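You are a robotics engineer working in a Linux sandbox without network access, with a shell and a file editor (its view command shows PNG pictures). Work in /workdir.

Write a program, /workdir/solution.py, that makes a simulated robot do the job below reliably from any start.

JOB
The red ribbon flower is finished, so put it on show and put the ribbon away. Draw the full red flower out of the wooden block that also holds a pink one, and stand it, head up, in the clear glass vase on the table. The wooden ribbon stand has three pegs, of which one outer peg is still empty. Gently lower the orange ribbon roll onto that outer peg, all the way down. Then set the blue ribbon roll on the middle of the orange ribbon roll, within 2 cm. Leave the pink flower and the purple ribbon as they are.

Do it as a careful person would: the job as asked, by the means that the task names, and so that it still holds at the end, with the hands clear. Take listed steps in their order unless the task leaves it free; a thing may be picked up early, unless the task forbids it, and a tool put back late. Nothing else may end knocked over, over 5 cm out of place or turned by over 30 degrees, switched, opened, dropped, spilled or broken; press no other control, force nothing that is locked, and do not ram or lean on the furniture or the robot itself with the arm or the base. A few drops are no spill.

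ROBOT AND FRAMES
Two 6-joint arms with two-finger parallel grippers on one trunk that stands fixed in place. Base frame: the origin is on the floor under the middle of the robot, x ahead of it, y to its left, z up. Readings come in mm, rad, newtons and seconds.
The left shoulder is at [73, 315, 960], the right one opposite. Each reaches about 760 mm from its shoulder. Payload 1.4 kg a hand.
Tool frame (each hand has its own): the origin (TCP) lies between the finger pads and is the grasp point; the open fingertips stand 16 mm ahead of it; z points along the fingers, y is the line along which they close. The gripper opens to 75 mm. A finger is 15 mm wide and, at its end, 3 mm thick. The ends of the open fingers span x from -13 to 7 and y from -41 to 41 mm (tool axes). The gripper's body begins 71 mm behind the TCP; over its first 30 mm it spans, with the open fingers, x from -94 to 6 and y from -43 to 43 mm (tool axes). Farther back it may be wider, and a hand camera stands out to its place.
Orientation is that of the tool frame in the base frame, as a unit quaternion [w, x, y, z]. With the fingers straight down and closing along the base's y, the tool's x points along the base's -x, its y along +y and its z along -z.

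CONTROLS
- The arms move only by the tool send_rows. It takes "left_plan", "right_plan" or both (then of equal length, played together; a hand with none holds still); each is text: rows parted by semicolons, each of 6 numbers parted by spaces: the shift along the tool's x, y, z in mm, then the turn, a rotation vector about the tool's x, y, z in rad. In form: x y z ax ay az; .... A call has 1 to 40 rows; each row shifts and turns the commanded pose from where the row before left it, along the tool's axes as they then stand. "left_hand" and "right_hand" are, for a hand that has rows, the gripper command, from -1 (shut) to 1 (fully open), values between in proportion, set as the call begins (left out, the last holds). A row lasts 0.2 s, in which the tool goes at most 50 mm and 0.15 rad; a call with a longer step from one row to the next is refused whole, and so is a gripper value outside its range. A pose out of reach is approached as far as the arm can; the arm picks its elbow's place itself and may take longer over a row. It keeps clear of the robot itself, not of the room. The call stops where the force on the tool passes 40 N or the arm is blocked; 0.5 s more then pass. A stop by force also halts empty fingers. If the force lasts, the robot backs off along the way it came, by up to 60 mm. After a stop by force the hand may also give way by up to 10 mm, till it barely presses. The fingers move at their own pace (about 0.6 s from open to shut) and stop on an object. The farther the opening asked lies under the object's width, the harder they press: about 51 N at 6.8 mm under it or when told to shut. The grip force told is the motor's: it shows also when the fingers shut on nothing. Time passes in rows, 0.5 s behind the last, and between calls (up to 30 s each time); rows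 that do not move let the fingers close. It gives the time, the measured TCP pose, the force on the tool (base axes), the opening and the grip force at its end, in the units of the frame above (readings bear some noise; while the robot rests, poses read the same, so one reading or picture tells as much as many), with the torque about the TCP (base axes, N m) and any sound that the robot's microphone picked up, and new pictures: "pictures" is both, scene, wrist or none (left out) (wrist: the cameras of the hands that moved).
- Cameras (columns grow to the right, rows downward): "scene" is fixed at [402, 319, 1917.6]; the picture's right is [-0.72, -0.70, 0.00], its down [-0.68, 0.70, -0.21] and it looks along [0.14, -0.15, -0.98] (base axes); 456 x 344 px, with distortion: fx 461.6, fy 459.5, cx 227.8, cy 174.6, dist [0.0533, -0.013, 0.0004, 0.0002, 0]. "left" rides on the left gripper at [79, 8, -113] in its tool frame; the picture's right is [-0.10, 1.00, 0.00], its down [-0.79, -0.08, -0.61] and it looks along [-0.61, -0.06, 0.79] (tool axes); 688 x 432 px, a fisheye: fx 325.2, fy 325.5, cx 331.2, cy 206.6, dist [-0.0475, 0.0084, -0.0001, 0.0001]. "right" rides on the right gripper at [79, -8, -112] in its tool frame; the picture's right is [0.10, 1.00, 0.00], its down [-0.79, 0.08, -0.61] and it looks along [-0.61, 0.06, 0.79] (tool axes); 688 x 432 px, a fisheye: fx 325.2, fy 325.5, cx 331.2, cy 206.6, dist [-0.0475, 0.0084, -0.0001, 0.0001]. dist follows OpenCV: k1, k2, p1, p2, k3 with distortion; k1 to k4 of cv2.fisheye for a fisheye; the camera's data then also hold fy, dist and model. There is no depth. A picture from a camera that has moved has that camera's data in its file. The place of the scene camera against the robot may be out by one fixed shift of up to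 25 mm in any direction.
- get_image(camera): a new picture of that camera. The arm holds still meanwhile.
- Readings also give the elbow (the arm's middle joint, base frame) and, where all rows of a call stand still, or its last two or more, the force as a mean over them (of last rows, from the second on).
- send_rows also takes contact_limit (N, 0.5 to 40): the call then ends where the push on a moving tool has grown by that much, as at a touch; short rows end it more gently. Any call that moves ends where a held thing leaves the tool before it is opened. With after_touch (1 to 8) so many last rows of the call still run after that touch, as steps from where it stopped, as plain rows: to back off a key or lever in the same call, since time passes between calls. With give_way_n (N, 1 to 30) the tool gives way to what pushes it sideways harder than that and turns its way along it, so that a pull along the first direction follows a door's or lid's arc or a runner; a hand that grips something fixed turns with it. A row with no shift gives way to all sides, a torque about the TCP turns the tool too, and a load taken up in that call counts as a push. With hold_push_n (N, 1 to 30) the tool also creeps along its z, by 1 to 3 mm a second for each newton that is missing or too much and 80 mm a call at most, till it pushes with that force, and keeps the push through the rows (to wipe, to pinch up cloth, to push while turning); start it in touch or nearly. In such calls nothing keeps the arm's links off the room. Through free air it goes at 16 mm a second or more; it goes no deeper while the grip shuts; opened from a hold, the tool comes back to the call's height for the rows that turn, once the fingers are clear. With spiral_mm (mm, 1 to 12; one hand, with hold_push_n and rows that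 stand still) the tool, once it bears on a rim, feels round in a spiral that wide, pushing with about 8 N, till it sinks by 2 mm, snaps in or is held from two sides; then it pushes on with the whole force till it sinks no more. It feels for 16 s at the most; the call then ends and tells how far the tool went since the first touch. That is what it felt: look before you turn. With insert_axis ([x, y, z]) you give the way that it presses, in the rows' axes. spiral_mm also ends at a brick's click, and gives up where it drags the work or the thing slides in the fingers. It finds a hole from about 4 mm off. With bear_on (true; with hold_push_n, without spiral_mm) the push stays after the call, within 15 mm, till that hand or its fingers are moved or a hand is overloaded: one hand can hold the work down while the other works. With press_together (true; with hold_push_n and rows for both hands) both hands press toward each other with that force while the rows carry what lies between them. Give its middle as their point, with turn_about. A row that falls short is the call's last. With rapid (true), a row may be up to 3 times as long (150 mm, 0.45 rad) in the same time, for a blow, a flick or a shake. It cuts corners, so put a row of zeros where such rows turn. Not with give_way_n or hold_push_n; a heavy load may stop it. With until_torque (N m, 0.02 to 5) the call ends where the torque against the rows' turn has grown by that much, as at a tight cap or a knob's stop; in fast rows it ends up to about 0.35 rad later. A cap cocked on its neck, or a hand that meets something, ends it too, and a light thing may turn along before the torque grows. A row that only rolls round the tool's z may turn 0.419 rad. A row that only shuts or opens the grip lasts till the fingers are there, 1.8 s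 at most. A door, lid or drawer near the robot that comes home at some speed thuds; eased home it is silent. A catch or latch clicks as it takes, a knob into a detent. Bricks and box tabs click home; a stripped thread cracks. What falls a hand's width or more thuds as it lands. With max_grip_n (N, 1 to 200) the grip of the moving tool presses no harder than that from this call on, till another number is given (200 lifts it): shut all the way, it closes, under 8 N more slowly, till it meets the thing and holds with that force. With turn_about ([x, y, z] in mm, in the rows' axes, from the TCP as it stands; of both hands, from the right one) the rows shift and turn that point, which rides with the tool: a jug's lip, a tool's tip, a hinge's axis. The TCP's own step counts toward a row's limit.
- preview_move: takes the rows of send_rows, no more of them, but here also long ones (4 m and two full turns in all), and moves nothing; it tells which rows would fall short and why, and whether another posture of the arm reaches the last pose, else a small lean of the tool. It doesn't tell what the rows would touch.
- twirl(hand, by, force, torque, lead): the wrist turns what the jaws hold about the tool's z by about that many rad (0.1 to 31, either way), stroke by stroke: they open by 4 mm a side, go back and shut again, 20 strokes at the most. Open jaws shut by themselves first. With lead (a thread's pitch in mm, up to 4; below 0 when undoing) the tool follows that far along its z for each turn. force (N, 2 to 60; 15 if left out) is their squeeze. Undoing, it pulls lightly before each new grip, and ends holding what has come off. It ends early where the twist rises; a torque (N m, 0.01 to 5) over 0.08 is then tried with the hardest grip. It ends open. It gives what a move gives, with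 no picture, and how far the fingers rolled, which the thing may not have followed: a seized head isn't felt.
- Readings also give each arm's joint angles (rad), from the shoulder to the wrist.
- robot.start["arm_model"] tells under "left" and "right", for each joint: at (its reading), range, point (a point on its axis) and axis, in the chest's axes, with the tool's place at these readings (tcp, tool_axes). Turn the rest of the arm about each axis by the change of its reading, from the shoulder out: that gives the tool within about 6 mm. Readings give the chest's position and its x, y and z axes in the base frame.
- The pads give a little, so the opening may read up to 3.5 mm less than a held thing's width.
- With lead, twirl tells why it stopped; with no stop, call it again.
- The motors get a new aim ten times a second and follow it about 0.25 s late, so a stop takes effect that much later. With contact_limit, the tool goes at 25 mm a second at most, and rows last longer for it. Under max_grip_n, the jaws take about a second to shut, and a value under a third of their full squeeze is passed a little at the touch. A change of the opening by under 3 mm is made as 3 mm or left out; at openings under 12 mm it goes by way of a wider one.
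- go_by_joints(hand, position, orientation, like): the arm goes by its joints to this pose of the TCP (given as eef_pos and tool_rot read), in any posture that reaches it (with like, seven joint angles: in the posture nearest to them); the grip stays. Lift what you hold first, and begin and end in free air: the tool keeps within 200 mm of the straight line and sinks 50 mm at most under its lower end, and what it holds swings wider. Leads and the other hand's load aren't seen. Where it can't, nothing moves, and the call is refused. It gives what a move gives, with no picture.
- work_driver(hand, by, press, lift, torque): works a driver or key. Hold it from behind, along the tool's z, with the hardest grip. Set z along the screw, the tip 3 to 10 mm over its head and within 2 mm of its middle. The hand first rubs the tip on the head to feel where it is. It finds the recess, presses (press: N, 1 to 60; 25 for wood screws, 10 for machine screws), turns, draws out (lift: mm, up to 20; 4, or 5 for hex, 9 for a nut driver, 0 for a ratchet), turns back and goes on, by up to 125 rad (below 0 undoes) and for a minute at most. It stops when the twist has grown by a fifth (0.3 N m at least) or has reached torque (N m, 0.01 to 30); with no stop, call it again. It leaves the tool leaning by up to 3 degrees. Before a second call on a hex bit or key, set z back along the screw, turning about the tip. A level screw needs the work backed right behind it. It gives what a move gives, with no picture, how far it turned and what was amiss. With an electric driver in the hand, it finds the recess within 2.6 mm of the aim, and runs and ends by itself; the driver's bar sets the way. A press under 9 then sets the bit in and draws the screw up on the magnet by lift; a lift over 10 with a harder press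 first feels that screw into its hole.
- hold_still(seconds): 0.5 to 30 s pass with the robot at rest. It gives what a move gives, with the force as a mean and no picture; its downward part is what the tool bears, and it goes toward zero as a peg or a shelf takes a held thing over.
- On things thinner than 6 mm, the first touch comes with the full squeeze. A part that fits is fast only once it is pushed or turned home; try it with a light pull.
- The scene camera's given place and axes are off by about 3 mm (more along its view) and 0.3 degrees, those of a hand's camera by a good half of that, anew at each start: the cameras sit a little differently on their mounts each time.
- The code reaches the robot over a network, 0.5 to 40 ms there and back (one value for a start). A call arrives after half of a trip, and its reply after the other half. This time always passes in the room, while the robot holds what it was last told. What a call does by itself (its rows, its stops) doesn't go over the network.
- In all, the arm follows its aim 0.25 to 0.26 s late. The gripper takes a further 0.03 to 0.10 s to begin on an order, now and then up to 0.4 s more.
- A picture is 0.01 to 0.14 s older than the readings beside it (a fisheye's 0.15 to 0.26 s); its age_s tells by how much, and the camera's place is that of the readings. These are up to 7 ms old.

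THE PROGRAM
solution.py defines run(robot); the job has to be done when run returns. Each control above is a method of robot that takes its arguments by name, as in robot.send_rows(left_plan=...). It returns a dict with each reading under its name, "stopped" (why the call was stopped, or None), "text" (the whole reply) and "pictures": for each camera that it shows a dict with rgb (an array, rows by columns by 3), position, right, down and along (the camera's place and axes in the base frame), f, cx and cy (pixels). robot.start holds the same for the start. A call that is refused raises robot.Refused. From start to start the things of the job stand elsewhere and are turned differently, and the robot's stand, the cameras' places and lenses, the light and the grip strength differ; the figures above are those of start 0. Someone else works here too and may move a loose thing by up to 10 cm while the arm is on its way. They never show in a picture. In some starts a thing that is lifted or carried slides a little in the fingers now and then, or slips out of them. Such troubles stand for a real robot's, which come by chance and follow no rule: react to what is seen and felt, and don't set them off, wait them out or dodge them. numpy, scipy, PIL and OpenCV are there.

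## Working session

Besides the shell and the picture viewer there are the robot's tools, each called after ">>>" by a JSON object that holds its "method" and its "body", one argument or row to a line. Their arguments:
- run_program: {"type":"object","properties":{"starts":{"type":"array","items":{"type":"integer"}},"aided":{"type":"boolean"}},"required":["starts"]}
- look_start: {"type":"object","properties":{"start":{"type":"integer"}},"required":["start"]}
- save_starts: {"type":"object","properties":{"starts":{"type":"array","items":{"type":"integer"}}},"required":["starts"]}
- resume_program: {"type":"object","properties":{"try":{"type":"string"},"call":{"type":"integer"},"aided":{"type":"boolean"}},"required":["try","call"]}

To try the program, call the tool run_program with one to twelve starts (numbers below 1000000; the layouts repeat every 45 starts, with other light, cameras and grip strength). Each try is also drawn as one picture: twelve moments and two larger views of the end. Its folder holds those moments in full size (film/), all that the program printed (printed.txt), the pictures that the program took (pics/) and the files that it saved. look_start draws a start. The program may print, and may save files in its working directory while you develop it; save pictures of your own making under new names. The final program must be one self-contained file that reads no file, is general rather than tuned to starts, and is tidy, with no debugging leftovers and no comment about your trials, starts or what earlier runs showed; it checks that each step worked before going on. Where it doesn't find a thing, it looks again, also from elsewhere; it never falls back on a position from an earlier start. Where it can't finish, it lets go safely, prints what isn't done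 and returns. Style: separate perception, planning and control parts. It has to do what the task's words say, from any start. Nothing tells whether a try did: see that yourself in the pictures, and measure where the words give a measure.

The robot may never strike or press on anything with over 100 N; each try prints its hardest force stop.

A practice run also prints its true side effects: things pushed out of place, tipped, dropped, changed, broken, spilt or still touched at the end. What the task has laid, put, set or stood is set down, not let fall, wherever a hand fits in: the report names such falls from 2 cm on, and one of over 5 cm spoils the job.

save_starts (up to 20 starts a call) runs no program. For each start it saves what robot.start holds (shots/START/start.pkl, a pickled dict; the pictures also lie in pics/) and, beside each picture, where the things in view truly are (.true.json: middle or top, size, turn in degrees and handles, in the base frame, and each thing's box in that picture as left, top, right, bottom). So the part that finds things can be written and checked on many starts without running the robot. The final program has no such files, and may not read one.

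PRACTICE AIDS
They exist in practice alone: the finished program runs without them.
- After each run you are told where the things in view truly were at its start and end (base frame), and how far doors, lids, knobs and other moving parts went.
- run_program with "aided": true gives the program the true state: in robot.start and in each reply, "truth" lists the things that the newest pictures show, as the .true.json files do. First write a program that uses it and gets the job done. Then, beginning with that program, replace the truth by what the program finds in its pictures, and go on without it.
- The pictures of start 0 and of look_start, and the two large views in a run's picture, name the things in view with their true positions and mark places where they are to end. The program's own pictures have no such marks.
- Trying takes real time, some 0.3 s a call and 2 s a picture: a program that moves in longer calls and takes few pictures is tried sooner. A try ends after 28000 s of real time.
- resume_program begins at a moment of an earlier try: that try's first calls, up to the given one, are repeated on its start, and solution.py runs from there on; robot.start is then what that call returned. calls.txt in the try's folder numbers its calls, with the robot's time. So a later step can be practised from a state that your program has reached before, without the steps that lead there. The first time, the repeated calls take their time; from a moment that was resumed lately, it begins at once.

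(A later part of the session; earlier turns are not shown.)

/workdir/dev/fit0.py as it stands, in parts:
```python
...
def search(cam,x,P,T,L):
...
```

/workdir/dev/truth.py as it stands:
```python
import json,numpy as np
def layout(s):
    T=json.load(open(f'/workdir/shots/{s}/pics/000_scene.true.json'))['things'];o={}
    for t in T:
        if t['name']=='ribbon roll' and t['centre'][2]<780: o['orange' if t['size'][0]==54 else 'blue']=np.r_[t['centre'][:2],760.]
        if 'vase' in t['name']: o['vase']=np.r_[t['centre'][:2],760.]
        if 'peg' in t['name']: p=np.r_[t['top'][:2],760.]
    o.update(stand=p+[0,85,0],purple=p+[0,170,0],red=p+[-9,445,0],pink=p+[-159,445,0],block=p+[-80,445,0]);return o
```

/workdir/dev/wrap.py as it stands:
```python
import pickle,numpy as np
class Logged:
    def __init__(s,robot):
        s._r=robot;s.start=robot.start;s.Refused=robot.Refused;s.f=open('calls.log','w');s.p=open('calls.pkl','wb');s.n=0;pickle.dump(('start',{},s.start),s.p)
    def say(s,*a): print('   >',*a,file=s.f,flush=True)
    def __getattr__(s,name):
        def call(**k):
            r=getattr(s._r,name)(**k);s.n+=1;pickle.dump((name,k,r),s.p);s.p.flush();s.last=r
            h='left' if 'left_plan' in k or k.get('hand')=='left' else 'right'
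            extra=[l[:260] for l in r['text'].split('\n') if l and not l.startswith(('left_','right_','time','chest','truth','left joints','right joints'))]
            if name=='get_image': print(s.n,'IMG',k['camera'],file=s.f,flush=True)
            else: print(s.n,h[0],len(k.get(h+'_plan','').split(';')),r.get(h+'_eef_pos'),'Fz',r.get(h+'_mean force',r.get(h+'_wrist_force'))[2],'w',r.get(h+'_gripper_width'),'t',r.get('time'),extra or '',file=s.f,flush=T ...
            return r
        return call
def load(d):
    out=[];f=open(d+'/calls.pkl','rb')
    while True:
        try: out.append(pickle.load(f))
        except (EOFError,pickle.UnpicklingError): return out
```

>>> {"method": "run_program", "body": {
  "starts": [101,104,107,110,113,119,122,125]
}}

```text
start 101: the program ran to its end; ended at 196 s after 135 calls; force stops 0; side effects: none; picture: runs/032_start101/film.png
truly, at the start (base frame, mm): finished flower middle [521.0, 330.0, 868.0], turned -90.0 degrees; glass vase middle [465.0, 178.0, 825.0], turned 41.0 degrees; ribbon roll middle [369.0, -235.0, 772.0], turned 64.0 degrees; third ribbon stand peg top [530.0, -115.0, 776.0], turned -90.0 degrees; ribbon roll middle [358.0, -15.0, 772.0], turned -40.0 degrees; ribbon end middle [346.0, -225.0, 773.0], its own corners [[374.0, -207.0, 760.0], [342.0, -257.0, 760.0], [341.0, -257.0, 785.0], [374.0, -207.0, 785.0]], 15% lying open; glued petal middle [355.0, 356.0, 954.0], its own corners [[365.0, 353.0, 949.0], [358.0, 368.0, 962.0], [343.0, 361.0, 962.0], [350.0, 346.0, 949.0]], 84% lying open; glued petal middle [383.0, 353.0, 955.0], its own corners [[386.0, 342.0, 951.0], [395.0, 355.0, 965.0], [382.0, 365.0, 964.0], [373.0, 352.0, 950.0]], 78% lying open; glued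 petal middle [366.0, 350.0, 966.0], its own corners [[374.0, 347.0, 959.0], [373.0, 353.0, 979.0], [357.0, 353.0, 978.0], [358.0, 346.0, 958.0]], 42% lying open; glued petal middle [339.0, 333.0, 954.0], its own corners [[346.0, 341.0, 949.0], [331.0, 343.0, 963.0], [329.0, 326.0, 962.0], [345.0, 324.0, 949.0]], 84% lying open; finished flower middle [371.0, 330.0, 868.0], turned -90.0 degrees; glued petal middle [346.0, 330.0, 965.0], its own corners [[350.0, 338.0, 958.0], [343.0, 338.0, 977.0], [343.0, 322.0, 977.0], [350.0, 322.0, 958.0]], 44% lying open; glued petal middle [386.0, 330.0, 967.0], its own corners [[383.0, 322.0, 959.0], [389.0, 322.0, 979.0], [388.0, 338.0, 979.0], [383.0, 338.0, 959.0]], 37% lying open; glued petal middle [395.0, 326.0, 956.0], its own corners [[387.0, 319.0, 950.0], [402.0, 317.0, 965.0], [404.0, 333.0, 966.0], [390.0, 335.0, 950.0]], 80% lying open; glued petal middle [351.0, 306.0, 954.0], its own corners [[348.0, 316.0, 948.0], [339.0, 304.0, 963.0], [353.0, 294.0, 963.0], [362.0, 308.0, 950.0]], 82% lying open; glued petal middle [365.0, 311.0, 966.0], its own corners [[357.0, 314.0, 958.0], [356.0, 308.0, 978.0], [372.0, 307.0, 979.0], [374.0, 313.0, 959.0]], 38% lying open
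truly, at the end (base frame, mm): finished flower middle [479.0, 186.0, 858.0], turned -17.0 degrees; glass vase middle [465.0, 178.0, 825.0], turned 41.0 degrees; ribbon roll middle [531.0, -115.0, 788.0], turned 118.0 degrees; third ribbon stand peg top [531.0, -115.0, 776.0], turned -90.0 degrees; ribbon roll middle [531.0, -114.0, 813.0], turned -41.0 degrees; glued petal middle [355.0, 356.0, 954.0], its own corners [[365.0, 353.0, 949.0], [358.0, 368.0, 962.0], [343.0, 361.0, 962.0], [350.0, 346.0, 949.0]], 85% lying open; glued petal middle [339.0, 333.0, 954.0], its own corners [[346.0, 341.0, 949.0], [331.0, 343.0, 963.0], [329.0, 326.0, 962.0], [345.0, 324.0, 949.0]], 85% lying open; glued petal middle [366.0, 350.0, 966.0], its own corners [[374.0, 347.0, 959.0], [373.0, 353.0, 979.0], [357.0, 353.0, 978.0], [358.0, 346.0, 958.0]], 42% lying open; glued petal middle [346.0, 330.0, 965.0], its own corners [[350.0, 338.0, 958.0], [343.0, 338.0, 977.0], [343.0, 322.0, 977.0], [350.0, 322.0, 958.0]], 44% lying open; glued petal middle [383.0, 353.0, 955.0], its own corners [[386.0, 342.0, 951.0], [395.0, 355.0, 965.0], [382.0, 365.0, 964.0], [373.0, 352.0, 950.0]], 78% lying open; glued petal middle [351.0, 306.0, 954.0], its own corners [[348.0, 316.0, 948.0], [339.0, 304.0, 963.0], [353.0, 294.0, 963.0], [362.0, 308.0, 950.0]], 82% lying open; glued petal middle [386.0, 330.0, 967.0], its own corners [[383.0, 322.0, 959.0], [389.0, 322.0, 979.0], [388.0, 338.0, 979.0], [383.0, 338.0, 959.0]], 37% lying open; glued petal middle [365.0, 311.0, 966.0], its own corners [[357.0, 314.0, 958.0], [356.0, 308.0, 978.0], [372.0, 307.0, 979.0], [374.0, 313.0, 959.0]], 38% lying open; glued petal middle [395.0, 326.0, 956.0], its own corners [[387.0, 319.0, 950.0], [402.0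, 317.0, 965.0], [404.0, 333.0, 966.0], [390.0, 335.0, 950.0]], 80% lying open; finished flower middle [371.0, 330.0, 868.0], turned -90.0 degrees; glued petal middle [376.0, 304.0, 955.0], its own corners [[366.0, 307.0, 950.0], [371.0, 292.0, 964.0], [387.0, 298.0, 965.0], [382.0, 313.0, 951.0]], 81% lying open

start 104: the program ran to its end; ended at 208 s after 142 calls; force stops 0; side effects: none; picture: runs/032_start104/film.png
truly, at the start (base frame, mm): finished flower middle [671.0, 280.0, 868.0], turned -90.0 degrees; glass vase middle [581.0, 121.0, 825.0], turned 31.0 degrees; ribbon roll middle [548.0, -244.0, 772.0], turned -43.0 degrees; third ribbon stand peg top [680.0, -165.0, 776.0], turned -90.0 degrees; ribbon roll middle [549.0, -55.0, 772.0], turned 32.0 degrees; glued petal middle [489.0, 283.0, 954.0], its own corners [[496.0, 291.0, 949.0], [481.0, 293.0, 963.0], [479.0, 276.0, 962.0], [495.0, 274.0, 949.0]], 84% lying open; glued petal middle [505.0, 306.0, 954.0], its own corners [[515.0, 303.0, 949.0], [508.0, 318.0, 962.0], [493.0, 311.0, 962.0], [500.0, 296.0, 949.0]], 84% lying open; glued petal middle [501.0, 256.0, 954.0], its own corners [[498.0, 266.0, 948.0], [489.0, 254.0, 963.0], [503.0, 244.0, 963.0], [512.0, 258.0, 950.0]], 82% lying open; finished flower middle [521.0, 280.0, 868.0], turned -90.0 degrees; ribbon end middle [564.0, -225.0, 773.0], its own corners [[573.0, -257.0, 760.0], [535.0, -211.0, 760.0], [535.0, -211.0, 785.0], [573.0, -257.0, 785.0]], 15% lying open; glued petal middle [516.0, 300.0, 966.0], its own corners [[524.0, 297.0, 959.0], [523.0, 303.0, 979.0], [507.0, 303.0, 978.0], [508.0, 296.0, 958.0]], 42% lying open; glued petal middle [515.0, 261.0, 966.0], its own corners [[507.0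, 264.0, 958.0], [506.0, 258.0, 978.0], [522.0, 257.0, 979.0], [524.0, 263.0, 959.0]], 38% lying open; glued petal middle [526.0, 254.0, 955.0], its own corners [[516.0, 257.0, 950.0], [521.0, 242.0, 964.0], [537.0, 248.0, 965.0], [532.0, 263.0, 951.0]], 81% lying open; glued petal middle [533.0, 303.0, 955.0], its own corners [[536.0, 292.0, 951.0], [545.0, 305.0, 965.0], [532.0, 315.0, 964.0], [523.0, 302.0, 950.0]], 78% lying open; glued petal middle [536.0, 280.0, 967.0], its own corners [[533.0, 272.0, 959.0], [539.0, 272.0, 979.0], [538.0, 288.0, 979.0], [533.0, 288.0, 959.0]], 37% lying open; glued petal middle [545.0, 276.0, 956.0], its own corners [[537.0, 269.0, 950.0], [552.0, 267.0, 965.0], [554.0, 283.0, 966.0], [540.0, 285.0, 950.0]], 80% lying open
truly, at the end (base frame, mm): finished flower middle [596.0, 115.0, 858.0], turned -49.0 degrees; glass vase middle [581.0, 121.0, 825.0], turned 31.0 degrees; ribbon roll middle [683.0, -164.0, 788.0], turned -83.0 degrees; third ribbon stand peg top [684.0, -165.0, 776.0], turned -89.0 degrees; ribbon roll middle [686.0, -165.0, 813.0], turned 1.0 degrees; glued petal middle [504.0, 306.0, 954.0], its own corners [[515.0, 303.0, 949.0], [508.0, 318.0, 962.0], [493.0, 311.0, 962.0], [500.0, 296.0, 949.0]], 85% lying open; glued petal middle [489.0, 283.0, 954.0], its own corners [[496.0, 291.0, 949.0], [481.0, 293.0, 963.0], [478.0, 276.0, 962.0], [495.0, 274.0, 949.0]], 86% lying open; glued petal middle [496.0, 280.0, 965.0], its own corners [[500.0, 288.0, 958.0], [493.0, 288.0, 977.0], [493.0, 272.0, 977.0], [500.0, 272.0, 958.0]], 44% lying open; glued petal middle [516.0, 300.0, 966.0], its own corners [[524.0, 297.0, 959.0], [523.0, 303.0, 979.0], [507.0, 302.0, 978.0], [508.0, 296.0, 958.0]], 41%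 lying open; glued petal middle [533.0, 303.0, 955.0], its own corners [[536.0, 292.0, 951.0], [545.0, 305.0, 965.0], [531.0, 315.0, 964.0], [523.0, 302.0, 950.0]], 77% lying open; glued petal middle [501.0, 256.0, 954.0], its own corners [[498.0, 266.0, 948.0], [489.0, 254.0, 963.0], [503.0, 244.0, 963.0], [512.0, 258.0, 950.0]], 83% lying open; glued petal middle [515.0, 261.0, 966.0], its own corners [[507.0, 264.0, 958.0], [506.0, 258.0, 978.0], [522.0, 257.0, 979.0], [524.0, 263.0, 959.0]], 39% lying open; glued petal middle [535.0, 280.0, 967.0], its own corners [[533.0, 272.0, 959.0], [538.0, 272.0, 979.0], [538.0, 288.0, 979.0], [533.0, 288.0, 959.0]], 38% lying open; finished flower middle [520.0, 280.0, 868.0], turned -90.0 degrees; glued petal middle [526.0, 254.0, 955.0], its own corners [[516.0, 257.0, 950.0], [521.0, 242.0, 964.0], [536.0, 248.0, 965.0], [532.0, 263.0, 951.0]], 81% lying open; glued petal middle [544.0, 276.0, 956.0], its own corners [[537.0, 269.0, 950.0], [552.0, 267.0, 965.0], [554.0, 283.0, 966.0], [540.0, 285.0, 950.0]], 80% lying open

start 107: the program ran to its end; ended at 200 s after 135 calls; force stops 0; side effects: none; picture: runs/032_start107/film.png
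truly, at the start (base frame, mm): finished flower middle [521.0, 330.0, 868.0], turned -90.0 degrees; glass vase middle [471.0, 213.0, 825.0], turned -50.0 degrees; ribbon roll middle [448.0, -258.0, 772.0], turned 60.0 degrees; third ribbon stand peg top [530.0, -115.0, 776.0], turned -90.0 degrees; ribbon roll middle [383.0, -93.0, 772.0], turned -94.0 degrees; ribbon end middle [426.0, -246.0, 773.0], its own corners [[455.0, -231.0, 760.0], [419.0, -278.0, 760.0], [419.0, -278.0, 785.0], [455.0, -231.0, 785.0]], 15% lying open; glued petal middle [355.0, 356.0, 954.0], its own corners [[365.0, 353.0, 949.0], [358.0, 368.0, 962.0], [343.0, 361.0, 962.0], [350.0, 346.0, 949.0]], 84% lying open; glued petal middle [383.0, 353.0, 955.0], its own corners [[386.0, 342.0, 951.0], [395.0, 355.0, 965.0], [382.0, 365.0, 964.0], [373.0, 352.0, 950.0]], 78% lying open; glued petal middle [366.0, 350.0, 966.0], its own corners [[374.0, 347.0, 959.0], [373.0, 353.0, 979.0], [357.0, 353.0, 978.0], [358.0, 346.0, 958.0]], 42% lying open; finished flower middle [371.0, 330.0, 868.0], turned -90.0 degrees; glued petal middle [339.0, 333.0, 954.0], its own corners [[346.0, 341.0, 949.0], [331.0, 343.0, 963.0], [329.0, 326.0, 962.0], [345.0, 324.0, 949.0]], 84% lying open; ribbon end middle [399.0, -116.0, 773.0], its own corners [[381.0, -122.0, 760.0], [414.0, -105.0, 760.0], [414.0, -105.0, 785.0], [381.0, -122.0, 785.0]], 17% lying open; glued petal middle [346.0, 330.0, 965.0], its own corners [[350.0, 338.0, 958.0], [343.0, 338.0, 977.0], [343.0, 322.0, 977.0], [350.0, 322.0, 958.0]], 44% lying open; glued petal middle [386.0, 330.0, 967.0], its own corners [[383.0, 322.0, 959.0], [389.0, 322.0, 979.0], [388.0, 338.0, 979.0], [383.0, 338.0, 959.0]], 37% lying open; glued petal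 middle [395.0, 326.0, 956.0], its own corners [[387.0, 319.0, 950.0], [402.0, 317.0, 965.0], [404.0, 333.0, 966.0], [390.0, 335.0, 950.0]], 80% lying open; glued petal middle [351.0, 306.0, 954.0], its own corners [[348.0, 316.0, 948.0], [339.0, 304.0, 963.0], [353.0, 294.0, 963.0], [362.0, 308.0, 950.0]], 82% lying open
truly, at the end (base frame, mm): finished flower middle [483.0, 225.0, 858.0], turned 3.0 degrees; glass vase middle [471.0, 213.0, 825.0], turned -50.0 degrees; ribbon roll middle [531.0, -115.0, 788.0], turned 112.0 degrees; third ribbon stand peg top [530.0, -115.0, 776.0], turned -90.0 degrees; ribbon roll middle [530.0, -114.0, 813.0], turned -66.0 degrees; glued petal middle [354.0, 356.0, 954.0], its own corners [[365.0, 353.0, 949.0], [358.0, 368.0, 962.0], [343.0, 361.0, 962.0], [350.0, 346.0, 949.0]], 85% lying open; glued petal middle [338.0, 333.0, 954.0], its own corners [[346.0, 341.0, 949.0], [331.0, 343.0, 963.0], [328.0, 326.0, 962.0], [344.0, 324.0, 949.0]], 86% lying open; glued petal middle [366.0, 350.0, 966.0], its own corners [[374.0, 347.0, 959.0], [373.0, 353.0, 979.0], [357.0, 352.0, 978.0], [358.0, 346.0, 958.0]], 41% lying open; glued petal middle [346.0, 330.0, 965.0], its own corners [[350.0, 338.0, 958.0], [343.0, 338.0, 977.0], [342.0, 322.0, 977.0], [350.0, 322.0, 958.0]], 44% lying open; glued petal middle [383.0, 353.0, 955.0], its own corners [[386.0, 342.0, 951.0], [395.0, 355.0, 965.0], [381.0, 364.0, 964.0], [373.0, 352.0, 950.0]], 77% lying open; glued petal middle [351.0, 306.0, 954.0], its own corners [[348.0, 316.0, 948.0], [339.0, 304.0, 963.0], [353.0, 294.0, 963.0], [362.0, 308.0, 950.0]], 83% lying open; glued petal middle [385.0, 330.0, 967.0], its own corners [[382.0, 322.0, 959.0], [388.0, 322.0, 979.0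], [388.0, 338.0, 979.0], [383.0, 338.0, 959.0]], 37% lying open; glued petal middle [365.0, 311.0, 966.0], its own corners [[357.0, 314.0, 958.0], [356.0, 308.0, 978.0], [372.0, 307.0, 979.0], [374.0, 313.0, 959.0]], 39% lying open; glued petal middle [394.0, 326.0, 956.0], its own corners [[387.0, 319.0, 950.0], [402.0, 317.0, 965.0], [403.0, 333.0, 966.0], [390.0, 335.0, 950.0]], 79% lying open; finished flower middle [370.0, 330.0, 868.0], turned -90.0 degrees; glued petal middle [376.0, 304.0, 955.0], its own corners [[366.0, 307.0, 950.0], [371.0, 292.0, 964.0], [386.0, 298.0, 965.0], [382.0, 313.0, 951.0]], 81% lying open

start 110: the program ran to its end; ended at 204 s after 141 calls; force stops 0; side effects: none; picture: runs/032_start110/film.png
truly, at the start (base frame, mm): finished flower middle [571.0, 180.0, 868.0], turned -90.0 degrees; glass vase middle [429.0, -37.0, 825.0], turned -77.0 degrees; ribbon roll middle [481.0, -284.0, 772.0], turned -101.0 degrees; third ribbon stand peg top [580.0, -265.0, 776.0], turned -90.0 degrees; ribbon roll middle [437.0, -181.0, 772.0], turned -41.0 degrees; glued petal middle [405.0, 206.0, 954.0], its own corners [[415.0, 203.0, 949.0], [408.0, 218.0, 962.0], [393.0, 211.0, 962.0], [400.0, 196.0, 949.0]], 84% lying open; finished flower middle [421.0, 180.0, 868.0], turned -90.0 degrees; glued petal middle [433.0, 203.0, 955.0], its own corners [[436.0, 192.0, 951.0], [445.0, 205.0, 965.0], [432.0, 215.0, 964.0], [423.0, 202.0, 950.0]], 78% lying open; glued petal middle [416.0, 200.0, 966.0], its own corners [[424.0, 197.0, 959.0], [423.0, 203.0, 979.0], [407.0, 203.0, 978.0], [408.0, 196.0, 958.0]], 42% lying open; glued petal middle [389.0, 183.0, 954.0], its own corners [[396.0, 191.0, 949.0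], [381.0, 193.0, 963.0], [379.0, 176.0, 962.0], [395.0, 174.0, 949.0]], 84% lying open; glued petal middle [396.0, 180.0, 965.0], its own corners [[400.0, 188.0, 958.0], [393.0, 188.0, 977.0], [393.0, 172.0, 977.0], [400.0, 172.0, 958.0]], 44% lying open; glued petal middle [436.0, 180.0, 967.0], its own corners [[433.0, 172.0, 959.0], [439.0, 172.0, 979.0], [438.0, 188.0, 979.0], [433.0, 188.0, 959.0]], 37% lying open; glued petal middle [445.0, 176.0, 956.0], its own corners [[437.0, 169.0, 950.0], [452.0, 167.0, 965.0], [454.0, 183.0, 966.0], [440.0, 185.0, 950.0]], 80% lying open; ribbon end middle [505.0, -288.0, 773.0], its own corners [[483.0, -312.0, 760.0], [502.0, -256.0, 760.0], [502.0, -256.0, 785.0], [483.0, -312.0, 785.0]], 16% lying open; glued petal middle [401.0, 156.0, 954.0], its own corners [[398.0, 166.0, 948.0], [389.0, 154.0, 963.0], [403.0, 144.0, 963.0], [412.0, 158.0, 950.0]], 82% lying open; glued petal middle [415.0, 161.0, 966.0], its own corners [[407.0, 164.0, 958.0], [406.0, 158.0, 978.0], [422.0, 157.0, 979.0], [424.0, 163.0, 959.0]], 38% lying open
truly, at the end (base frame, mm): finished flower middle [444.0, -42.0, 858.0], turned -50.0 degrees; glass vase middle [429.0, -37.0, 825.0], turned -77.0 degrees; ribbon roll middle [581.0, -264.0, 788.0], turned -66.0 degrees; third ribbon stand peg top [580.0, -265.0, 776.0], turned -90.0 degrees; ribbon roll middle [581.0, -266.0, 813.0], turned -8.0 degrees; glued petal middle [405.0, 206.0, 954.0], its own corners [[415.0, 203.0, 949.0], [408.0, 218.0, 962.0], [393.0, 211.0, 962.0], [400.0, 196.0, 949.0]], 84% lying open; glued petal middle [416.0, 200.0, 966.0], its own corners [[424.0, 197.0, 959.0], [423.0, 203.0, 979.0], [407.0, 203.0, 978.0], [408.0, 196.0, 958.0]], 42% lying open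; glued petal middle [389.0, 183.0, 954.0], its own corners [[396.0, 191.0, 949.0], [381.0, 193.0, 963.0], [379.0, 176.0, 962.0], [395.0, 174.0, 949.0]], 84% lying open; glued petal middle [396.0, 180.0, 965.0], its own corners [[400.0, 188.0, 958.0], [393.0, 188.0, 977.0], [393.0, 172.0, 977.0], [400.0, 172.0, 958.0]], 44% lying open; glued petal middle [433.0, 203.0, 955.0], its own corners [[436.0, 192.0, 951.0], [445.0, 205.0, 965.0], [432.0, 215.0, 964.0], [423.0, 202.0, 950.0]], 78% lying open; glued petal middle [436.0, 180.0, 967.0], its own corners [[433.0, 172.0, 959.0], [439.0, 172.0, 979.0], [438.0, 188.0, 979.0], [433.0, 188.0, 959.0]], 37% lying open; glued petal middle [401.0, 156.0, 954.0], its own corners [[398.0, 166.0, 948.0], [389.0, 154.0, 963.0], [403.0, 144.0, 963.0], [412.0, 158.0, 950.0]], 82% lying open; glued petal middle [415.0, 161.0, 966.0], its own corners [[407.0, 164.0, 958.0], [406.0, 158.0, 978.0], [422.0, 157.0, 979.0], [424.0, 163.0, 959.0]], 38% lying open; finished flower middle [421.0, 180.0, 868.0], turned -90.0 degrees; glued petal middle [445.0, 176.0, 956.0], its own corners [[437.0, 169.0, 950.0], [452.0, 167.0, 965.0], [454.0, 183.0, 966.0], [440.0, 185.0, 950.0]], 80% lying open; glued petal middle [426.0, 154.0, 955.0], its own corners [[416.0, 157.0, 950.0], [421.0, 142.0, 964.0], [437.0, 148.0, 965.0], [432.0, 163.0, 951.0]], 81% lying open

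start 113: the program ran to its end; ended at 221 s after 150 calls; force stops 0; side effects: none; picture: runs/032_start113/film.png
truly, at the start (base frame, mm): finished flower middle [571.0, 280.0, 868.0], turned -90.0 degrees; glass vase middle [458.0, 150.0, 825.0], turned -41.0 degrees; ribbon roll middle [455.0, -204.0, 772.0], turned 15.0 degrees; third ribbon stand peg top [580.0, -165.0, 776.0], turned -90.0 degrees; ribbon roll middle [486.0, -85.0, 772.0], turned 22.0 degrees; glued petal middle [405.0, 307.0, 953.0], its own corners [[416.0, 304.0, 949.0], [409.0, 319.0, 962.0], [394.0, 312.0, 961.0], [401.0, 297.0, 949.0]], 85% lying open; finished flower middle [421.0, 281.0, 868.0], turned -91.0 degrees; glued petal middle [434.0, 303.0, 955.0], its own corners [[437.0, 293.0, 951.0], [446.0, 305.0, 964.0], [432.0, 315.0, 964.0], [424.0, 303.0, 950.0]], 82% lying open; glued petal middle [416.0, 301.0, 966.0], its own corners [[425.0, 297.0, 959.0], [424.0, 304.0, 978.0], [407.0, 304.0, 978.0], [408.0, 297.0, 958.0]], 42% lying open; glued petal middle [389.0, 285.0, 954.0], its own corners [[397.0, 292.0, 949.0], [381.0, 294.0, 962.0], [379.0, 278.0, 962.0], [395.0, 276.0, 949.0]], 82% lying open; glued petal middle [397.0, 282.0, 965.0], its own corners [[400.0, 290.0, 958.0], [393.0, 290.0, 977.0], [393.0, 273.0, 977.0], [400.0, 273.0, 958.0]], 43% lying open; glued petal middle [436.0, 281.0, 967.0], its own corners [[433.0, 272.0, 959.0], [439.0, 273.0, 979.0], [438.0, 289.0, 979.0], [433.0, 289.0, 959.0]], 38% lying open; glued petal middle [445.0, 277.0, 956.0], its own corners [[437.0, 269.0, 950.0], [452.0, 267.0, 965.0], [454.0, 283.0, 966.0], [440.0, 286.0, 950.0]], 80% lying open; glued petal middle [401.0, 258.0, 954.0], its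 own corners [[398.0, 268.0, 948.0], [389.0, 255.0, 963.0], [402.0, 246.0, 963.0], [412.0, 259.0, 950.0]], 83% lying open; glued petal middle [415.0, 262.0, 966.0], its own corners [[407.0, 266.0, 958.0], [406.0, 260.0, 978.0], [422.0, 258.0, 979.0], [423.0, 264.0, 959.0]], 41% lying open; ribbon end middle [448.0, -180.0, 773.0], its own corners [[479.0, -190.0, 760.0], [421.0, -197.0, 760.0], [421.0, -197.0, 785.0], [479.0, -190.0, 785.0]], 16% lying open
truly, at the end (base frame, mm): finished flower middle [474.0, 154.0, 858.0], turned -11.0 degrees; glass vase middle [458.0, 149.0, 825.0], turned -42.0 degrees; ribbon roll middle [577.0, -166.0, 788.0], turned 101.0 degrees; third ribbon stand peg top [576.0, -166.0, 776.0], turned -91.0 degrees; ribbon roll middle [577.0, -166.0, 813.0], turned 22.0 degrees; glued petal middle [405.0, 307.0, 953.0], its own corners [[416.0, 304.0, 949.0], [409.0, 319.0, 962.0], [393.0, 312.0, 961.0], [400.0, 297.0, 949.0]], 85% lying open; glued petal middle [389.0, 285.0, 954.0], its own corners [[396.0, 292.0, 949.0], [381.0, 294.0, 962.0], [378.0, 278.0, 962.0], [394.0, 276.0, 949.0]], 84% lying open; glued petal middle [416.0, 301.0, 966.0], its own corners [[425.0, 297.0, 959.0], [424.0, 304.0, 978.0], [407.0, 304.0, 978.0], [408.0, 297.0, 958.0]], 41% lying open; glued petal middle [396.0, 282.0, 965.0], its own corners [[400.0, 290.0, 958.0], [393.0, 290.0, 977.0], [392.0, 273.0, 977.0], [400.0, 273.0, 958.0]], 43% lying open; glued petal middle [434.0, 303.0, 955.0], its own corners [[436.0, 293.0, 951.0], [445.0, 305.0, 964.0], [432.0, 315.0, 964.0], [423.0, 303.0, 950.0]], 82% lying open; glued petal middle [400.0, 258.0, 954.0], its own corners [[397.0, 268.0, 948.0], [388.0, 255.0, 963.0], [402.0, 246.0, 963.0], [412.0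, 259.0, 950.0]], 83% lying open; glued petal middle [414.0, 262.0, 966.0], its own corners [[407.0, 266.0, 958.0], [405.0, 260.0, 978.0], [422.0, 258.0, 979.0], [423.0, 264.0, 959.0]], 39% lying open; glued petal middle [436.0, 281.0, 967.0], its own corners [[432.0, 272.0, 959.0], [438.0, 273.0, 979.0], [438.0, 289.0, 979.0], [433.0, 289.0, 959.0]], 38% lying open; finished flower middle [420.0, 280.0, 868.0], turned -91.0 degrees; glued petal middle [444.0, 276.0, 956.0], its own corners [[437.0, 269.0, 950.0], [451.0, 267.0, 965.0], [454.0, 283.0, 966.0], [440.0, 286.0, 950.0]], 80% lying open; glued petal middle [425.0, 255.0, 956.0], its own corners [[416.0, 258.0, 950.0], [420.0, 243.0, 964.0], [436.0, 249.0, 965.0], [431.0, 263.0, 951.0]], 80% lying open

start 119: the program ran to its end; ended at 219 s after 144 calls; force stops 0; side effects: none; picture: runs/032_start119/film.png
truly, at the start (base frame, mm): finished flower middle [521.0, 330.0, 868.0], turned -90.0 degrees; glass vase middle [561.0, 200.0, 825.0], turned 169.0 degrees; ribbon roll middle [393.0, -98.0, 772.0], turned 65.0 degrees; third ribbon stand peg top [530.0, -115.0, 776.0], turned -90.0 degrees; ribbon roll middle [364.0, 1.0, 772.0], turned -162.0 degrees; glued petal middle [355.0, 356.0, 954.0], its own corners [[365.0, 353.0, 949.0], [358.0, 368.0, 962.0], [343.0, 361.0, 962.0], [350.0, 346.0, 949.0]], 84% lying open; glued petal middle [366.0, 350.0, 966.0], its own corners [[374.0, 347.0, 959.0], [373.0, 353.0, 979.0], [357.0, 353.0, 978.0], [358.0, 346.0, 958.0]], 42% lying open; glued petal middle [383.0, 353.0, 955.0], its own corners [[386.0, 342.0, 951.0], [395.0, 355.0, 965.0], [382.0, 365.0, 964.0], [373.0, 352.0, 950.0]], 78% lying open; ribbon end middle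 [370.0, -88.0, 773.0], its own corners [[398.0, -70.0, 760.0], [366.0, -120.0, 760.0], [366.0, -120.0, 785.0], [398.0, -70.0, 785.0]], 16% lying open; glued petal middle [339.0, 333.0, 954.0], its own corners [[346.0, 341.0, 949.0], [331.0, 343.0, 963.0], [329.0, 326.0, 962.0], [345.0, 324.0, 949.0]], 84% lying open; finished flower middle [371.0, 330.0, 868.0], turned -90.0 degrees; glued petal middle [346.0, 330.0, 965.0], its own corners [[350.0, 338.0, 958.0], [343.0, 338.0, 977.0], [343.0, 322.0, 977.0], [350.0, 322.0, 958.0]], 44% lying open; glued petal middle [386.0, 330.0, 967.0], its own corners [[383.0, 322.0, 959.0], [389.0, 322.0, 979.0], [388.0, 338.0, 979.0], [383.0, 338.0, 959.0]], 37% lying open; glued petal middle [395.0, 326.0, 956.0], its own corners [[387.0, 319.0, 950.0], [402.0, 317.0, 965.0], [404.0, 333.0, 966.0], [390.0, 335.0, 950.0]], 80% lying open; sponge middle [645.0, -280.0, 776.0]; glued petal middle [351.0, 306.0, 954.0], its own corners [[348.0, 316.0, 948.0], [339.0, 304.0, 963.0], [353.0, 294.0, 963.0], [362.0, 308.0, 950.0]], 82% lying open
truly, at the end (base frame, mm): finished flower middle [576.0, 200.0, 858.0], turned -131.0 degrees; glass vase middle [560.0, 201.0, 825.0], turned 168.0 degrees; ribbon roll middle [532.0, -116.0, 788.0], turned 126.0 degrees; third ribbon stand peg top [531.0, -115.0, 776.0], turned -90.0 degrees; ribbon roll middle [531.0, -116.0, 813.0], turned -165.0 degrees; glued petal middle [354.0, 356.0, 954.0], its own corners [[365.0, 353.0, 949.0], [357.0, 368.0, 962.0], [342.0, 361.0, 962.0], [350.0, 346.0, 949.0]], 84% lying open; glued petal middle [338.0, 333.0, 954.0], its own corners [[346.0, 341.0, 949.0], [330.0, 343.0, 962.0], [328.0, 326.0, 962.0], [344.0, 324.0, 949.0]], 85% lying open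; glued petal middle [365.0, 350.0, 966.0], its own corners [[374.0, 347.0, 959.0], [373.0, 353.0, 979.0], [357.0, 353.0, 978.0], [357.0, 346.0, 958.0]], 42% lying open; glued petal middle [346.0, 330.0, 965.0], its own corners [[350.0, 338.0, 958.0], [343.0, 338.0, 977.0], [342.0, 322.0, 977.0], [350.0, 322.0, 958.0]], 44% lying open; glued petal middle [383.0, 353.0, 955.0], its own corners [[386.0, 342.0, 951.0], [395.0, 355.0, 965.0], [381.0, 365.0, 964.0], [373.0, 353.0, 950.0]], 77% lying open; glued petal middle [385.0, 330.0, 967.0], its own corners [[382.0, 322.0, 959.0], [388.0, 322.0, 979.0], [388.0, 339.0, 979.0], [382.0, 339.0, 959.0]], 37% lying open; glued petal middle [351.0, 306.0, 954.0], its own corners [[348.0, 316.0, 948.0], [339.0, 304.0, 963.0], [353.0, 294.0, 963.0], [362.0, 308.0, 950.0]], 84% lying open; glued petal middle [365.0, 311.0, 966.0], its own corners [[357.0, 314.0, 958.0], [356.0, 308.0, 978.0], [372.0, 307.0, 979.0], [374.0, 313.0, 959.0]], 39% lying open; glued petal middle [394.0, 326.0, 956.0], its own corners [[387.0, 319.0, 950.0], [402.0, 317.0, 965.0], [403.0, 333.0, 966.0], [389.0, 335.0, 950.0]], 80% lying open; finished flower middle [370.0, 330.0, 868.0], turned -90.0 degrees; glued petal middle [376.0, 304.0, 955.0], its own corners [[366.0, 307.0, 950.0], [371.0, 293.0, 964.0], [386.0, 298.0, 965.0], [382.0, 313.0, 951.0]], 81% lying open

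start 122: the program ran to its end; ended at 195 s after 137 calls; force stops 0; side effects: none; picture: runs/032_start122/film.png
truly, at the start (base frame, mm): finished flower middle [521.0, 330.0, 868.0], turned -90.0 degrees; glass vase middle [450.0, 166.0, 825.0], turned 52.0 degrees; ribbon roll middle [417.0, -149.0, 772.0], turned 101.0 degrees; third ribbon stand peg top [530.0, -115.0, 776.0], turned -90.0 degrees; ribbon roll middle [402.0, 0.0, 772.0], turned 6.0 degrees; finished flower middle [371.0, 330.0, 868.0], turned -90.0 degrees; glued petal middle [383.0, 353.0, 955.0], its own corners [[386.0, 342.0, 951.0], [395.0, 355.0, 965.0], [382.0, 365.0, 964.0], [373.0, 353.0, 950.0]], 77% lying open; glued petal middle [355.0, 356.0, 954.0], its own corners [[365.0, 353.0, 949.0], [358.0, 368.0, 962.0], [343.0, 361.0, 962.0], [350.0, 346.0, 949.0]], 84% lying open; glued petal middle [366.0, 350.0, 966.0], its own corners [[375.0, 347.0, 959.0], [374.0, 353.0, 979.0], [357.0, 353.0, 978.0], [358.0, 347.0, 958.0]], 41% lying open; glued petal middle [395.0, 326.0, 956.0], its own corners [[387.0, 319.0, 950.0], [402.0, 317.0, 965.0], [404.0, 333.0, 966.0], [390.0, 335.0, 950.0]], 80% lying open; glued petal middle [339.0, 334.0, 954.0], its own corners [[346.0, 341.0, 949.0], [331.0, 343.0, 963.0], [329.0, 327.0, 962.0], [345.0, 325.0, 949.0]], 84% lying open; glued petal middle [386.0, 330.0, 967.0], its own corners [[383.0, 322.0, 959.0], [389.0, 322.0, 979.0], [388.0, 339.0, 979.0], [383.0, 339.0, 959.0]], 37% lying open; glued petal middle [347.0, 330.0, 965.0], its own corners [[350.0, 339.0, 958.0], [343.0, 339.0, 977.0], [343.0, 322.0, 977.0], [350.0, 322.0, 958.0]], 43% lying open; glued petal middle [376.0, 304.0, 956.0], its own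 corners [[366.0, 307.0, 950.0], [371.0, 293.0, 964.0], [386.0, 299.0, 965.0], [382.0, 313.0, 951.0]], 81% lying open; glued petal middle [351.0, 307.0, 954.0], its own corners [[348.0, 317.0, 948.0], [339.0, 304.0, 963.0], [353.0, 295.0, 963.0], [362.0, 308.0, 950.0]], 82% lying open; flower stand middle [450.0, 330.0, 785.0], turned -90.0 degrees
truly, at the end (base frame, mm): finished flower middle [465.0, 173.0, 858.0], turned -10.0 degrees; glass vase middle [450.0, 166.0, 825.0], turned 52.0 degrees; ribbon roll middle [531.0, -116.0, 788.0], turned 115.0 degrees; third ribbon stand peg top [530.0, -115.0, 776.0], turned -90.0 degrees; ribbon roll middle [531.0, -116.0, 813.0], turned 7.0 degrees; glued petal middle [355.0, 356.0, 954.0], its own corners [[365.0, 353.0, 949.0], [358.0, 368.0, 962.0], [343.0, 361.0, 962.0], [350.0, 346.0, 949.0]], 84% lying open; glued petal middle [339.0, 334.0, 954.0], its own corners [[346.0, 341.0, 949.0], [331.0, 343.0, 963.0], [328.0, 327.0, 962.0], [345.0, 325.0, 949.0]], 84% lying open; glued petal middle [366.0, 350.0, 966.0], its own corners [[374.0, 347.0, 959.0], [373.0, 353.0, 979.0], [357.0, 353.0, 978.0], [358.0, 347.0, 958.0]], 42% lying open; glued petal middle [346.0, 330.0, 965.0], its own corners [[350.0, 339.0, 958.0], [343.0, 339.0, 977.0], [343.0, 322.0, 977.0], [350.0, 322.0, 958.0]], 44% lying open; glued petal middle [383.0, 353.0, 955.0], its own corners [[386.0, 342.0, 951.0], [395.0, 355.0, 965.0], [382.0, 365.0, 964.0], [373.0, 353.0, 950.0]], 78% lying open; glued petal middle [351.0, 307.0, 954.0], its own corners [[348.0, 317.0, 948.0], [339.0, 304.0, 963.0], [353.0, 295.0, 963.0], [362.0, 308.0, 950.0]], 82% lying open; glued petal middle [365.0, 311.0, 966.0], its own corners [[357.0, 315.0, 958.0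], [356.0, 309.0, 978.0], [372.0, 308.0, 979.0], [374.0, 313.0, 959.0]], 41% lying open; glued petal middle [386.0, 330.0, 967.0], its own corners [[383.0, 322.0, 959.0], [388.0, 322.0, 979.0], [388.0, 339.0, 979.0], [383.0, 339.0, 959.0]], 38% lying open; glued petal middle [394.0, 326.0, 956.0], its own corners [[387.0, 319.0, 950.0], [402.0, 317.0, 965.0], [404.0, 333.0, 966.0], [390.0, 335.0, 950.0]], 80% lying open; glued petal middle [376.0, 304.0, 956.0], its own corners [[366.0, 307.0, 950.0], [371.0, 293.0, 964.0], [386.0, 298.0, 965.0], [382.0, 313.0, 951.0]], 82% lying open; finished flower middle [371.0, 330.0, 868.0], turned -90.0 degrees

start 125: the simulator could not run this start; take another
```

```bash
cd /workdir && cat > dev/moved.py <<'E'
import sys,re,glob,os,numpy as np,pickle
from wrap import load
for run in sorted(glob.glob('/workdir/runs/*')):
    if len(sys.argv)>1 and not any(os.path.basename(run).startswith(a) for a in sys.argv[1:]): continue
    f=run+'/calls.log'
    if not os.path.exists(f): continue
    S=[];first={};cur=None;out=[];held=[]
    for l in open(f):
        if '> survey' in l:
            d={k:np.array(v.split(),float)[:2] for k,v in re.findall(r'([a-z]+)\[([^\]]*)\]',l)};S.append(d)
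        m=re.search(r'== pick_roll (\w+)',l)
        if m: cur=m[1];n=0
        m=re.search(r'fit_roll at \[([^\]]*)\]',l)
        if m and cur and S and cur in S[0]:
            p=np.array(m[1].split(),float)[:2];first.setdefault(cur,[]).append(p)
        if 'come_over_peg' in l: cur=None
    if not S: continue
    for k,P in first.items():
        d=np.linalg.norm(np.array(P)-S[0][k],axis=1)
        if d.max()>30 or np.ptp(P,axis=0).max()>10: out.append('%s %s'%(k,d.round()))
    for k in('vase','stand','block','blue'):
        P=[s[k] for s in S if k in s]
        if len(P)>1 and np.ptp(P,axis=0).max()>28: out.append('%s %s'%(k,P))
    if out: print(os.path.basename(run),out)
E
cd dev && python moved.py; ls ../runs | wc -l; cat ../runs/032*/printed.txt; cat fake.py | head -70
```

```text
018_start1 ['orange [ 2.  2.  3.  1. 95.]']
018_start11 ['orange [ 6.  4.  3.  4. 67.]']
020_start21 ['orange [17.  4.  6.  7.  9.]']
022_start63 ['blue [9. 7. 6. 5. 6.]']
022_start64 ['vase [array([554., 166.]), array([552., 170.]), array([552., 170.]), array([ 520., -482.]), array([552., 170.])]']
022_start69 ['orange [12. 14. 12. 11. 13.]', 'blue [ 2.  6.  5.  5. 13.]']
023_start71 ['stand [array([675.4,  13.4]), array([696. ,  41.7]), array([675.4,  33.4])]']
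024_start74 ['stand [array([527.4, -30.6]), array([525.4, -26.6]), array([525.4, -26.6]), array([517.3, -37.6]), array([544.4, -19.9]), array([529.4, -28.6]), array([529.4, -24.6]), array([525.4, -26.6]), array([525.4, -26.6]), array([515.1, -35.8]), array([544.4, -20.1]), array([527.4, -28.6]), array([529.4, -24.6]), array([525.4, -26.6]), array([525.4, -26.6]), array([515.1, -37.8]), array([544.4, -20.1]), array([527.4, -28.6]), array([529.4, -24.6]), array([525.4, -26.6]), array([525.4, -26.6])]', 'block [array([450.2, 324.6]), array([450.1, 330.7]), array([450.1, 330.7]), array([437.2, 300.1]), array([478. , 330.4]), array([468.6, 333.3]), array([450.1, 330.7]), array([450.1, 330.7]), array([435.4, 300.1]), array([476. , 330.2]), array([468.6, 333.3]), array([450.1, 330.7]), array([450.1, 330.7]), array([437.1, 300.3]), array([478. , 330.4]), array([468.6, 333.3]), array([450.1, 330.7]), array([450.1, 330.7])]', 'blue [array([362.,   0.]), array([360.,   4.]), array([360.,   4.]), array([348., -24.]), array([370.,  -2.]), array([364.,   4.]), array([360.,   4.]), array([360.,   4.]), array([348., -24.]), array([370.,  -2.]), array([362.,   4.]), array([360.,   4.]), array([360.,   4.]), array([348., -26.]), array([368.,  -2.]), array([364.,   4.]), array([360.,   4.]), array([360.,   4.])]']
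027_start0 ['orange [ 11.   7.   7.   7.  27.  26.  25.  28.  28. 421. 423. 422. 421.]']
027_start10 ['orange [10.  9.  8.  8. 79. 79. 82. 81.]', 'vase [array([488., 368.]), array([488., 374.]), array([488., 374.]), array([ 652., -350.]), array([ 706., -304.]), array([488., 364.]), array([488., 366.]), array([488., 374.]), array([488., 374.]), array([ 652., -352.]), array([ 706., -302.]), array([488., 364.]), array([488., 368.]), array([488., 374.]), array([488., 374.]), array([ 650., -352.]), array([ 706., -304.]), array([488., 364.]), array([488., 368.]), array([488., 374.]), array([488., 374.]), array([488., 374.]), array([488., 374.])]', 'stand [array([577.4, 123.4]), array([577.4, 129.4]), array([577.4, 129.4]), array([528.6,  87.7]), array([577.4, 117.4]), array([579.4, 121.4]), array([577.4, 129.4]), array([577.4, 129.4]), array([528.6,  87.7]), array([577.4, 119.4]), array([577.4, 123.4]), array([577.4, 129.4]), array([577.4, 129.4]), array([528.6,  89.7]), array([577.4, 117.4]), array([579.4, 123.4]), array([577.4, 129.4]), array([577.4, 129.4]), array([577.4, 129.4]), array([577.4, 129.4])]', 'block [array([496., 484.]), array([496., 494.]), array([496., 494.]), array([446.2, 402.3]), array([498.8, 472.9]), array([496., 494.]), array([496., 494.]), array([444.2, 398.3]), array([498.8, 472.9]), array([496., 494.]), array([496., 494.]), array([444.4, 397.8]), array([498.7, 474.9]), array([496., 494.]), array([496., 494.]), array([496., 494.]), array([496., 494.])]', 'blue [array([410., 116.]), array([410., 122.]), array([410., 122.]), array([378.,  78.]), array([394.,  80.]), array([410., 110.]), array([410., 122.]), array([410., 122.]), array([378.,  78.]), array([394.,  80.]), array([410., 110.]), array([410., 122.]), array([410., 122.]), array([378.,  78.]), array([394.,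  80.]), array([410., 108.]), array([410., 122.]), array([410., 122.]), array([410., 122.]), array([404., 118.])]']
027_start3 ['orange [17. 13. 13. 15. 47. 46. 46. 49.]', 'vase [array([626., 130.]), array([626., 126.]), array([626., 126.]), array([634., 120.]), array([626., 126.]), array([626., 126.]), array([634., 122.]), array([626., 126.]), array([626., 126.]), array([ 536., -508.]), array([634., 120.]), array([626., 126.]), array([626., 126.]), array([626., 126.]), array([626., 126.]), array([632., 122.]), array([626., 126.]), array([626., 126.]), array([634., 120.])]', 'block [array([548., 236.]), array([552., 232.]), array([552., 232.]), array([567.4, 213.6]), array([520., 240.]), array([552., 232.]), array([552., 232.]), array([569.4, 213.6]), array([520., 238.]), array([552., 232.]), array([552., 232.]), array([569.5, 213.5]), array([520., 240.]), array([552., 232.]), array([552., 232.]), array([552., 232.]), array([552., 232.]), array([520., 240.]), array([552., 232.]), array([552., 232.]), array([520., 238.])]']
030_start135 ['orange [12. 12. 11. 11. 15. 10. 11. 12. 12. 15. 14. 16. 16.]']
030_start96 ['orange [  9.   7.   8.   9.   8.   6.   7.  10. 134.   9.   7.   7.   9.   8.\n   7.   8.  11.  10.]']
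031_start90 ['orange [29. 30. 30. 29.]']
98
"""kinematic stand-in with perfect perception"""
import sys,time; sys.path.insert(0,'/workdir/dev')
import sol
from sol import *
from truth import layout
import pickle
np.set_printoptions(precision=1,suppress=True,linewidth=200)
START=pickle.load(open('/workdir/shots/0/start.pkl','rb'))
class V: origin=np.zeros(3);axes=np.eye(3)
class Fake:
    Refused=ValueError
    def __init__(s,seed,jiggle=False):
        T=layout(seed%45);T['stand']=Pose(T['stand'],turn(UP*np.pi/2));T['block']=Pose(T['block'],np.eye(3));s.T=T
        rng=np.random.default_rng(seed)
        if jiggle:
            for _ in range(50):
                n=rng.choice(['vase','orange','blue']);p=T[n]+heading(rng.uniform(0,6.28))*rng.uniform(40,100)
                ok=p[0]>T['stand'].at[0]-195+45
                for pr in obstacles(T,[n]):
                    if np.linalg.norm(np.maximum(np.abs((p-pr.pose.at)@pr.pose.axes[:,:2])-pr.half,0))-pr.radius<38+20 and pr.low==0: ok=False
                if ok: T[n]=p;s.moved=n;break
        s.start=dict(START);s.r=dict(START);s.r['stopped']=None;s.rows=0;s.worst=[];s.held={};s.open={'left':75,'right':75};s.label=''
    def pose(s,h):
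        w,x,y,z=s.r[h+'_tool_rot'];return Pose(np.array(s.r[h+'_eef_pos'],float),Rotation.from_quat([x,y,z,w]).as_matrix())
    def send_rows(s,**k):
        h='left' if 'left_plan' in k else 'right';p=s.pose(h);s.r=dict(s.r,text='')
        if h+'_hand' in k:
            o=(k[h+'_hand']+1)/2*75;s.open[h]=o
            if h in s.held and o>5:
                n,rel=s.held.pop(h);q=carried(rel,p)
                if n=='red': s.T[n]=s.T['vase']+unit(at_height(p.axes[:,2],0))*55
                else: s.T.pop(n,None)
            elif o==0:
                n=min(('red','orange','blue'),key=lambda n:level_distance(s.T[n],p.at) if n in s.T else 1e9)
                s.held[h]=n,relative(Pose(s.T.pop(n),np.eye(3)),p);s.open[h]={'red':1,'orange':54,'blue':55}[n]
            s.r[h+'_gripper_width']=s.open[h]
        for row in k[h+'_plan'].split(';'):
            v=np.array(row.split(),float);s.rows+=1
            assert np.linalg.norm(v[:3])<=50 and np.linalg.norm(v[3:])<=0.15,v
            q=Pose(p.at+p.axes@v[:3],p.axes@turn(v[3:]));one=Pose(q.at[None],q.axes[None])
            T={n:x for n,x in s.T.items() if not(n in('red','orange','blue') and level_distance(x,q.at)<60) and not (n=='vase' and level_distance(x,q.at)<80 and 'red' not in s.T or n=='vase' and level_distance(x,q.at)<80 and level_distance(x,s.T['red'])<70)}
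            g,l=room(Arm(SHOULDERS[h],np.zeros(6)),one,obstacles(T,['peg'] if level_distance(peg_foot(s.T['stand']),q.at)<50 else []),s.open[h])
            s.worst.append((g[0],l[0],s.label))
            if l[0]<-9 and s.rows>1: s.r['text']='out of reach';s.oor=s.label;break
            p=q
        x,y,z,w=Rotation.from_matrix(p.axes).as_quat();s.r[h+'_eef_pos']=p.at;s.r[h+'_tool_rot']=[w,x,y,z];return s.r
    def get_image(s,camera): return {'pictures':{camera:None}}
def go(seed,jiggle):
    f=Fake(seed,jiggle);msgs=[]
    sol.View=lambda p:V();sol.survey=lambda v:dict(f.T)
    def fn(v,g,o,sp):
        if o is sol.rim_outline: return Fit(f.T['vase'],np.eye(3),1)
        return Fit(*f.T['block' if o is sol.block_outline else 'stand'],1)
    sol.fit_near=fn;sol.find_glass=lambda v,r:r;sol.find_stem=lambda v,a,b,sp:(a,b);sol.find_vase=lambda *a:f.T['vase'];sol.find_head=lambda v,n,*a:f.T.get(n)
    sol.find_roll=lambda v,n,*a,**k:f.T.get(n);sol.fit_held_roll=sol.fit_roll=lambda v,n,g,*a:Fit(g.at,g.axes,1)
    sol.find_head_over_vase=lambda v,p:f.T.get('red');sol.rests_on_peg=lambda *a:True
    sol.print=lambda *a:msgs.append(' '.join(map(str,a)))
    def ti(s,*a): msgs.append('T:'+f.label+':'+a[0]);Exception.__init__(s,*a)
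    sol.Trouble.__init__=ti
    go.f=f;t=time.time();sol.run(f)
    g=min(f.worst);l=min(f.worst[30:] or f.worst,key=lambda w:w[1])
    return '%3d %-6s rows %d cpu %.0f gap %.0f %s leeway %.0f %s %s'%(seed,getattr(f,'moved',''),f.rows,time.time()-t,g[0],g[2],l[1],l[2],msgs or ''),g[0]<3 or l[1]<0 or bool(msgs)
def label(o,n):
    fn=getattr(o,n)
    def g(*a,**k):
        old=go.f.label;go.f.label=old+'/'+n[:9]
        try: return fn(*a,**k)
        finally: go.f.label=old
    setattr(o,n,g)
for n in 'draw_flower stand_flower locate_stand pick_roll'.split(): label(sol,n)
```

```bash
cd /workdir && grep -e survey -e 'fit_roll' -e pick_roll runs/031_start90/calls.log | cut -c1-220 | head -12; cd dev; python -c "
from truth import layout
print(layout(0))"; sed -n 70,100p fake.py
```

```text
   > survey orange[554. -52. 760.] blue[524. 142. 760.] vase[544. 240. 760.] pink[496. 484. 760.] purple[656. 214. 760.] stand[659.4 129.4 760. ] yaw 90 block[582. 482. 760.] yaw 0 red[644. 484. 760.]
   > survey orange[568. -52. 760.] blue[538. 142. 760.] vase[556. 240. 760.] pink[506. 482. 760.] block[596. 482. 760.] yaw 0
   > == pick_roll orange
   > fit_roll at [577.8 -69.1 760.3] lean [-1.   1.2] yaw -19 sup 0.94
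   > fit_roll at [581.7 -63.9 761. ] lean [-0.5  0.5] yaw -7 sup 0.97
   > fit_roll at [581.1 -64.8 760.1] lean [-0.2  0.4] yaw -8 sup 0.90
   > fit_roll at [579.4 -66.5 759.6] lean [0.1 0. ] yaw -6 sup 0.80
   > fit_roll at [680.8  33.6 776.7] lean [-0.6 -0.1] yaw 52 sup 0.73
   > survey orange[678.  42. 760.] blue[538. 142. 760.] vase[556. 240. 760.] pink[506. 482. 760.] block[596. 482. 760.] yaw 0
   > == pick_roll blue
   > fit_roll at [542.5 133.9 759. ] lean [-0.3  0.1] yaw -39 sup 0.93
   > fit_roll at [541.2 132.1 758.8] lean [-0.5  0.1] yaw -39 sup 0.95
{'vase': array([564., 234., 760.]), 'orange': array([576., -68., 760.]), 'blue': array([544., 133., 760.]), 'stand': array([680., 120., 760.]), 'purple': array([680., 205., 760.]), 'red': array([671., 480., 760.]), 'pink': array([521., 480., 760.]), 'block': array([600., 480., 760.])}
for n in 'draw_flower stand_flower locate_stand pick_roll'.split(): label(sol,n)
for n in 'travel park'.split(): label(sol.Table,n)
label(sol.Threading,'run')
def job(a): return go(*a)
if __name__=='__main__':
    from multiprocessing import Pool
    seeds=eval(sys.argv[1]);j=len(sys.argv)>2
    for txt,bad in Pool(2).imap(job,[(s,j) for s in seeds]):
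        if bad or len(seeds)<6: print(txt,flush=True)
```

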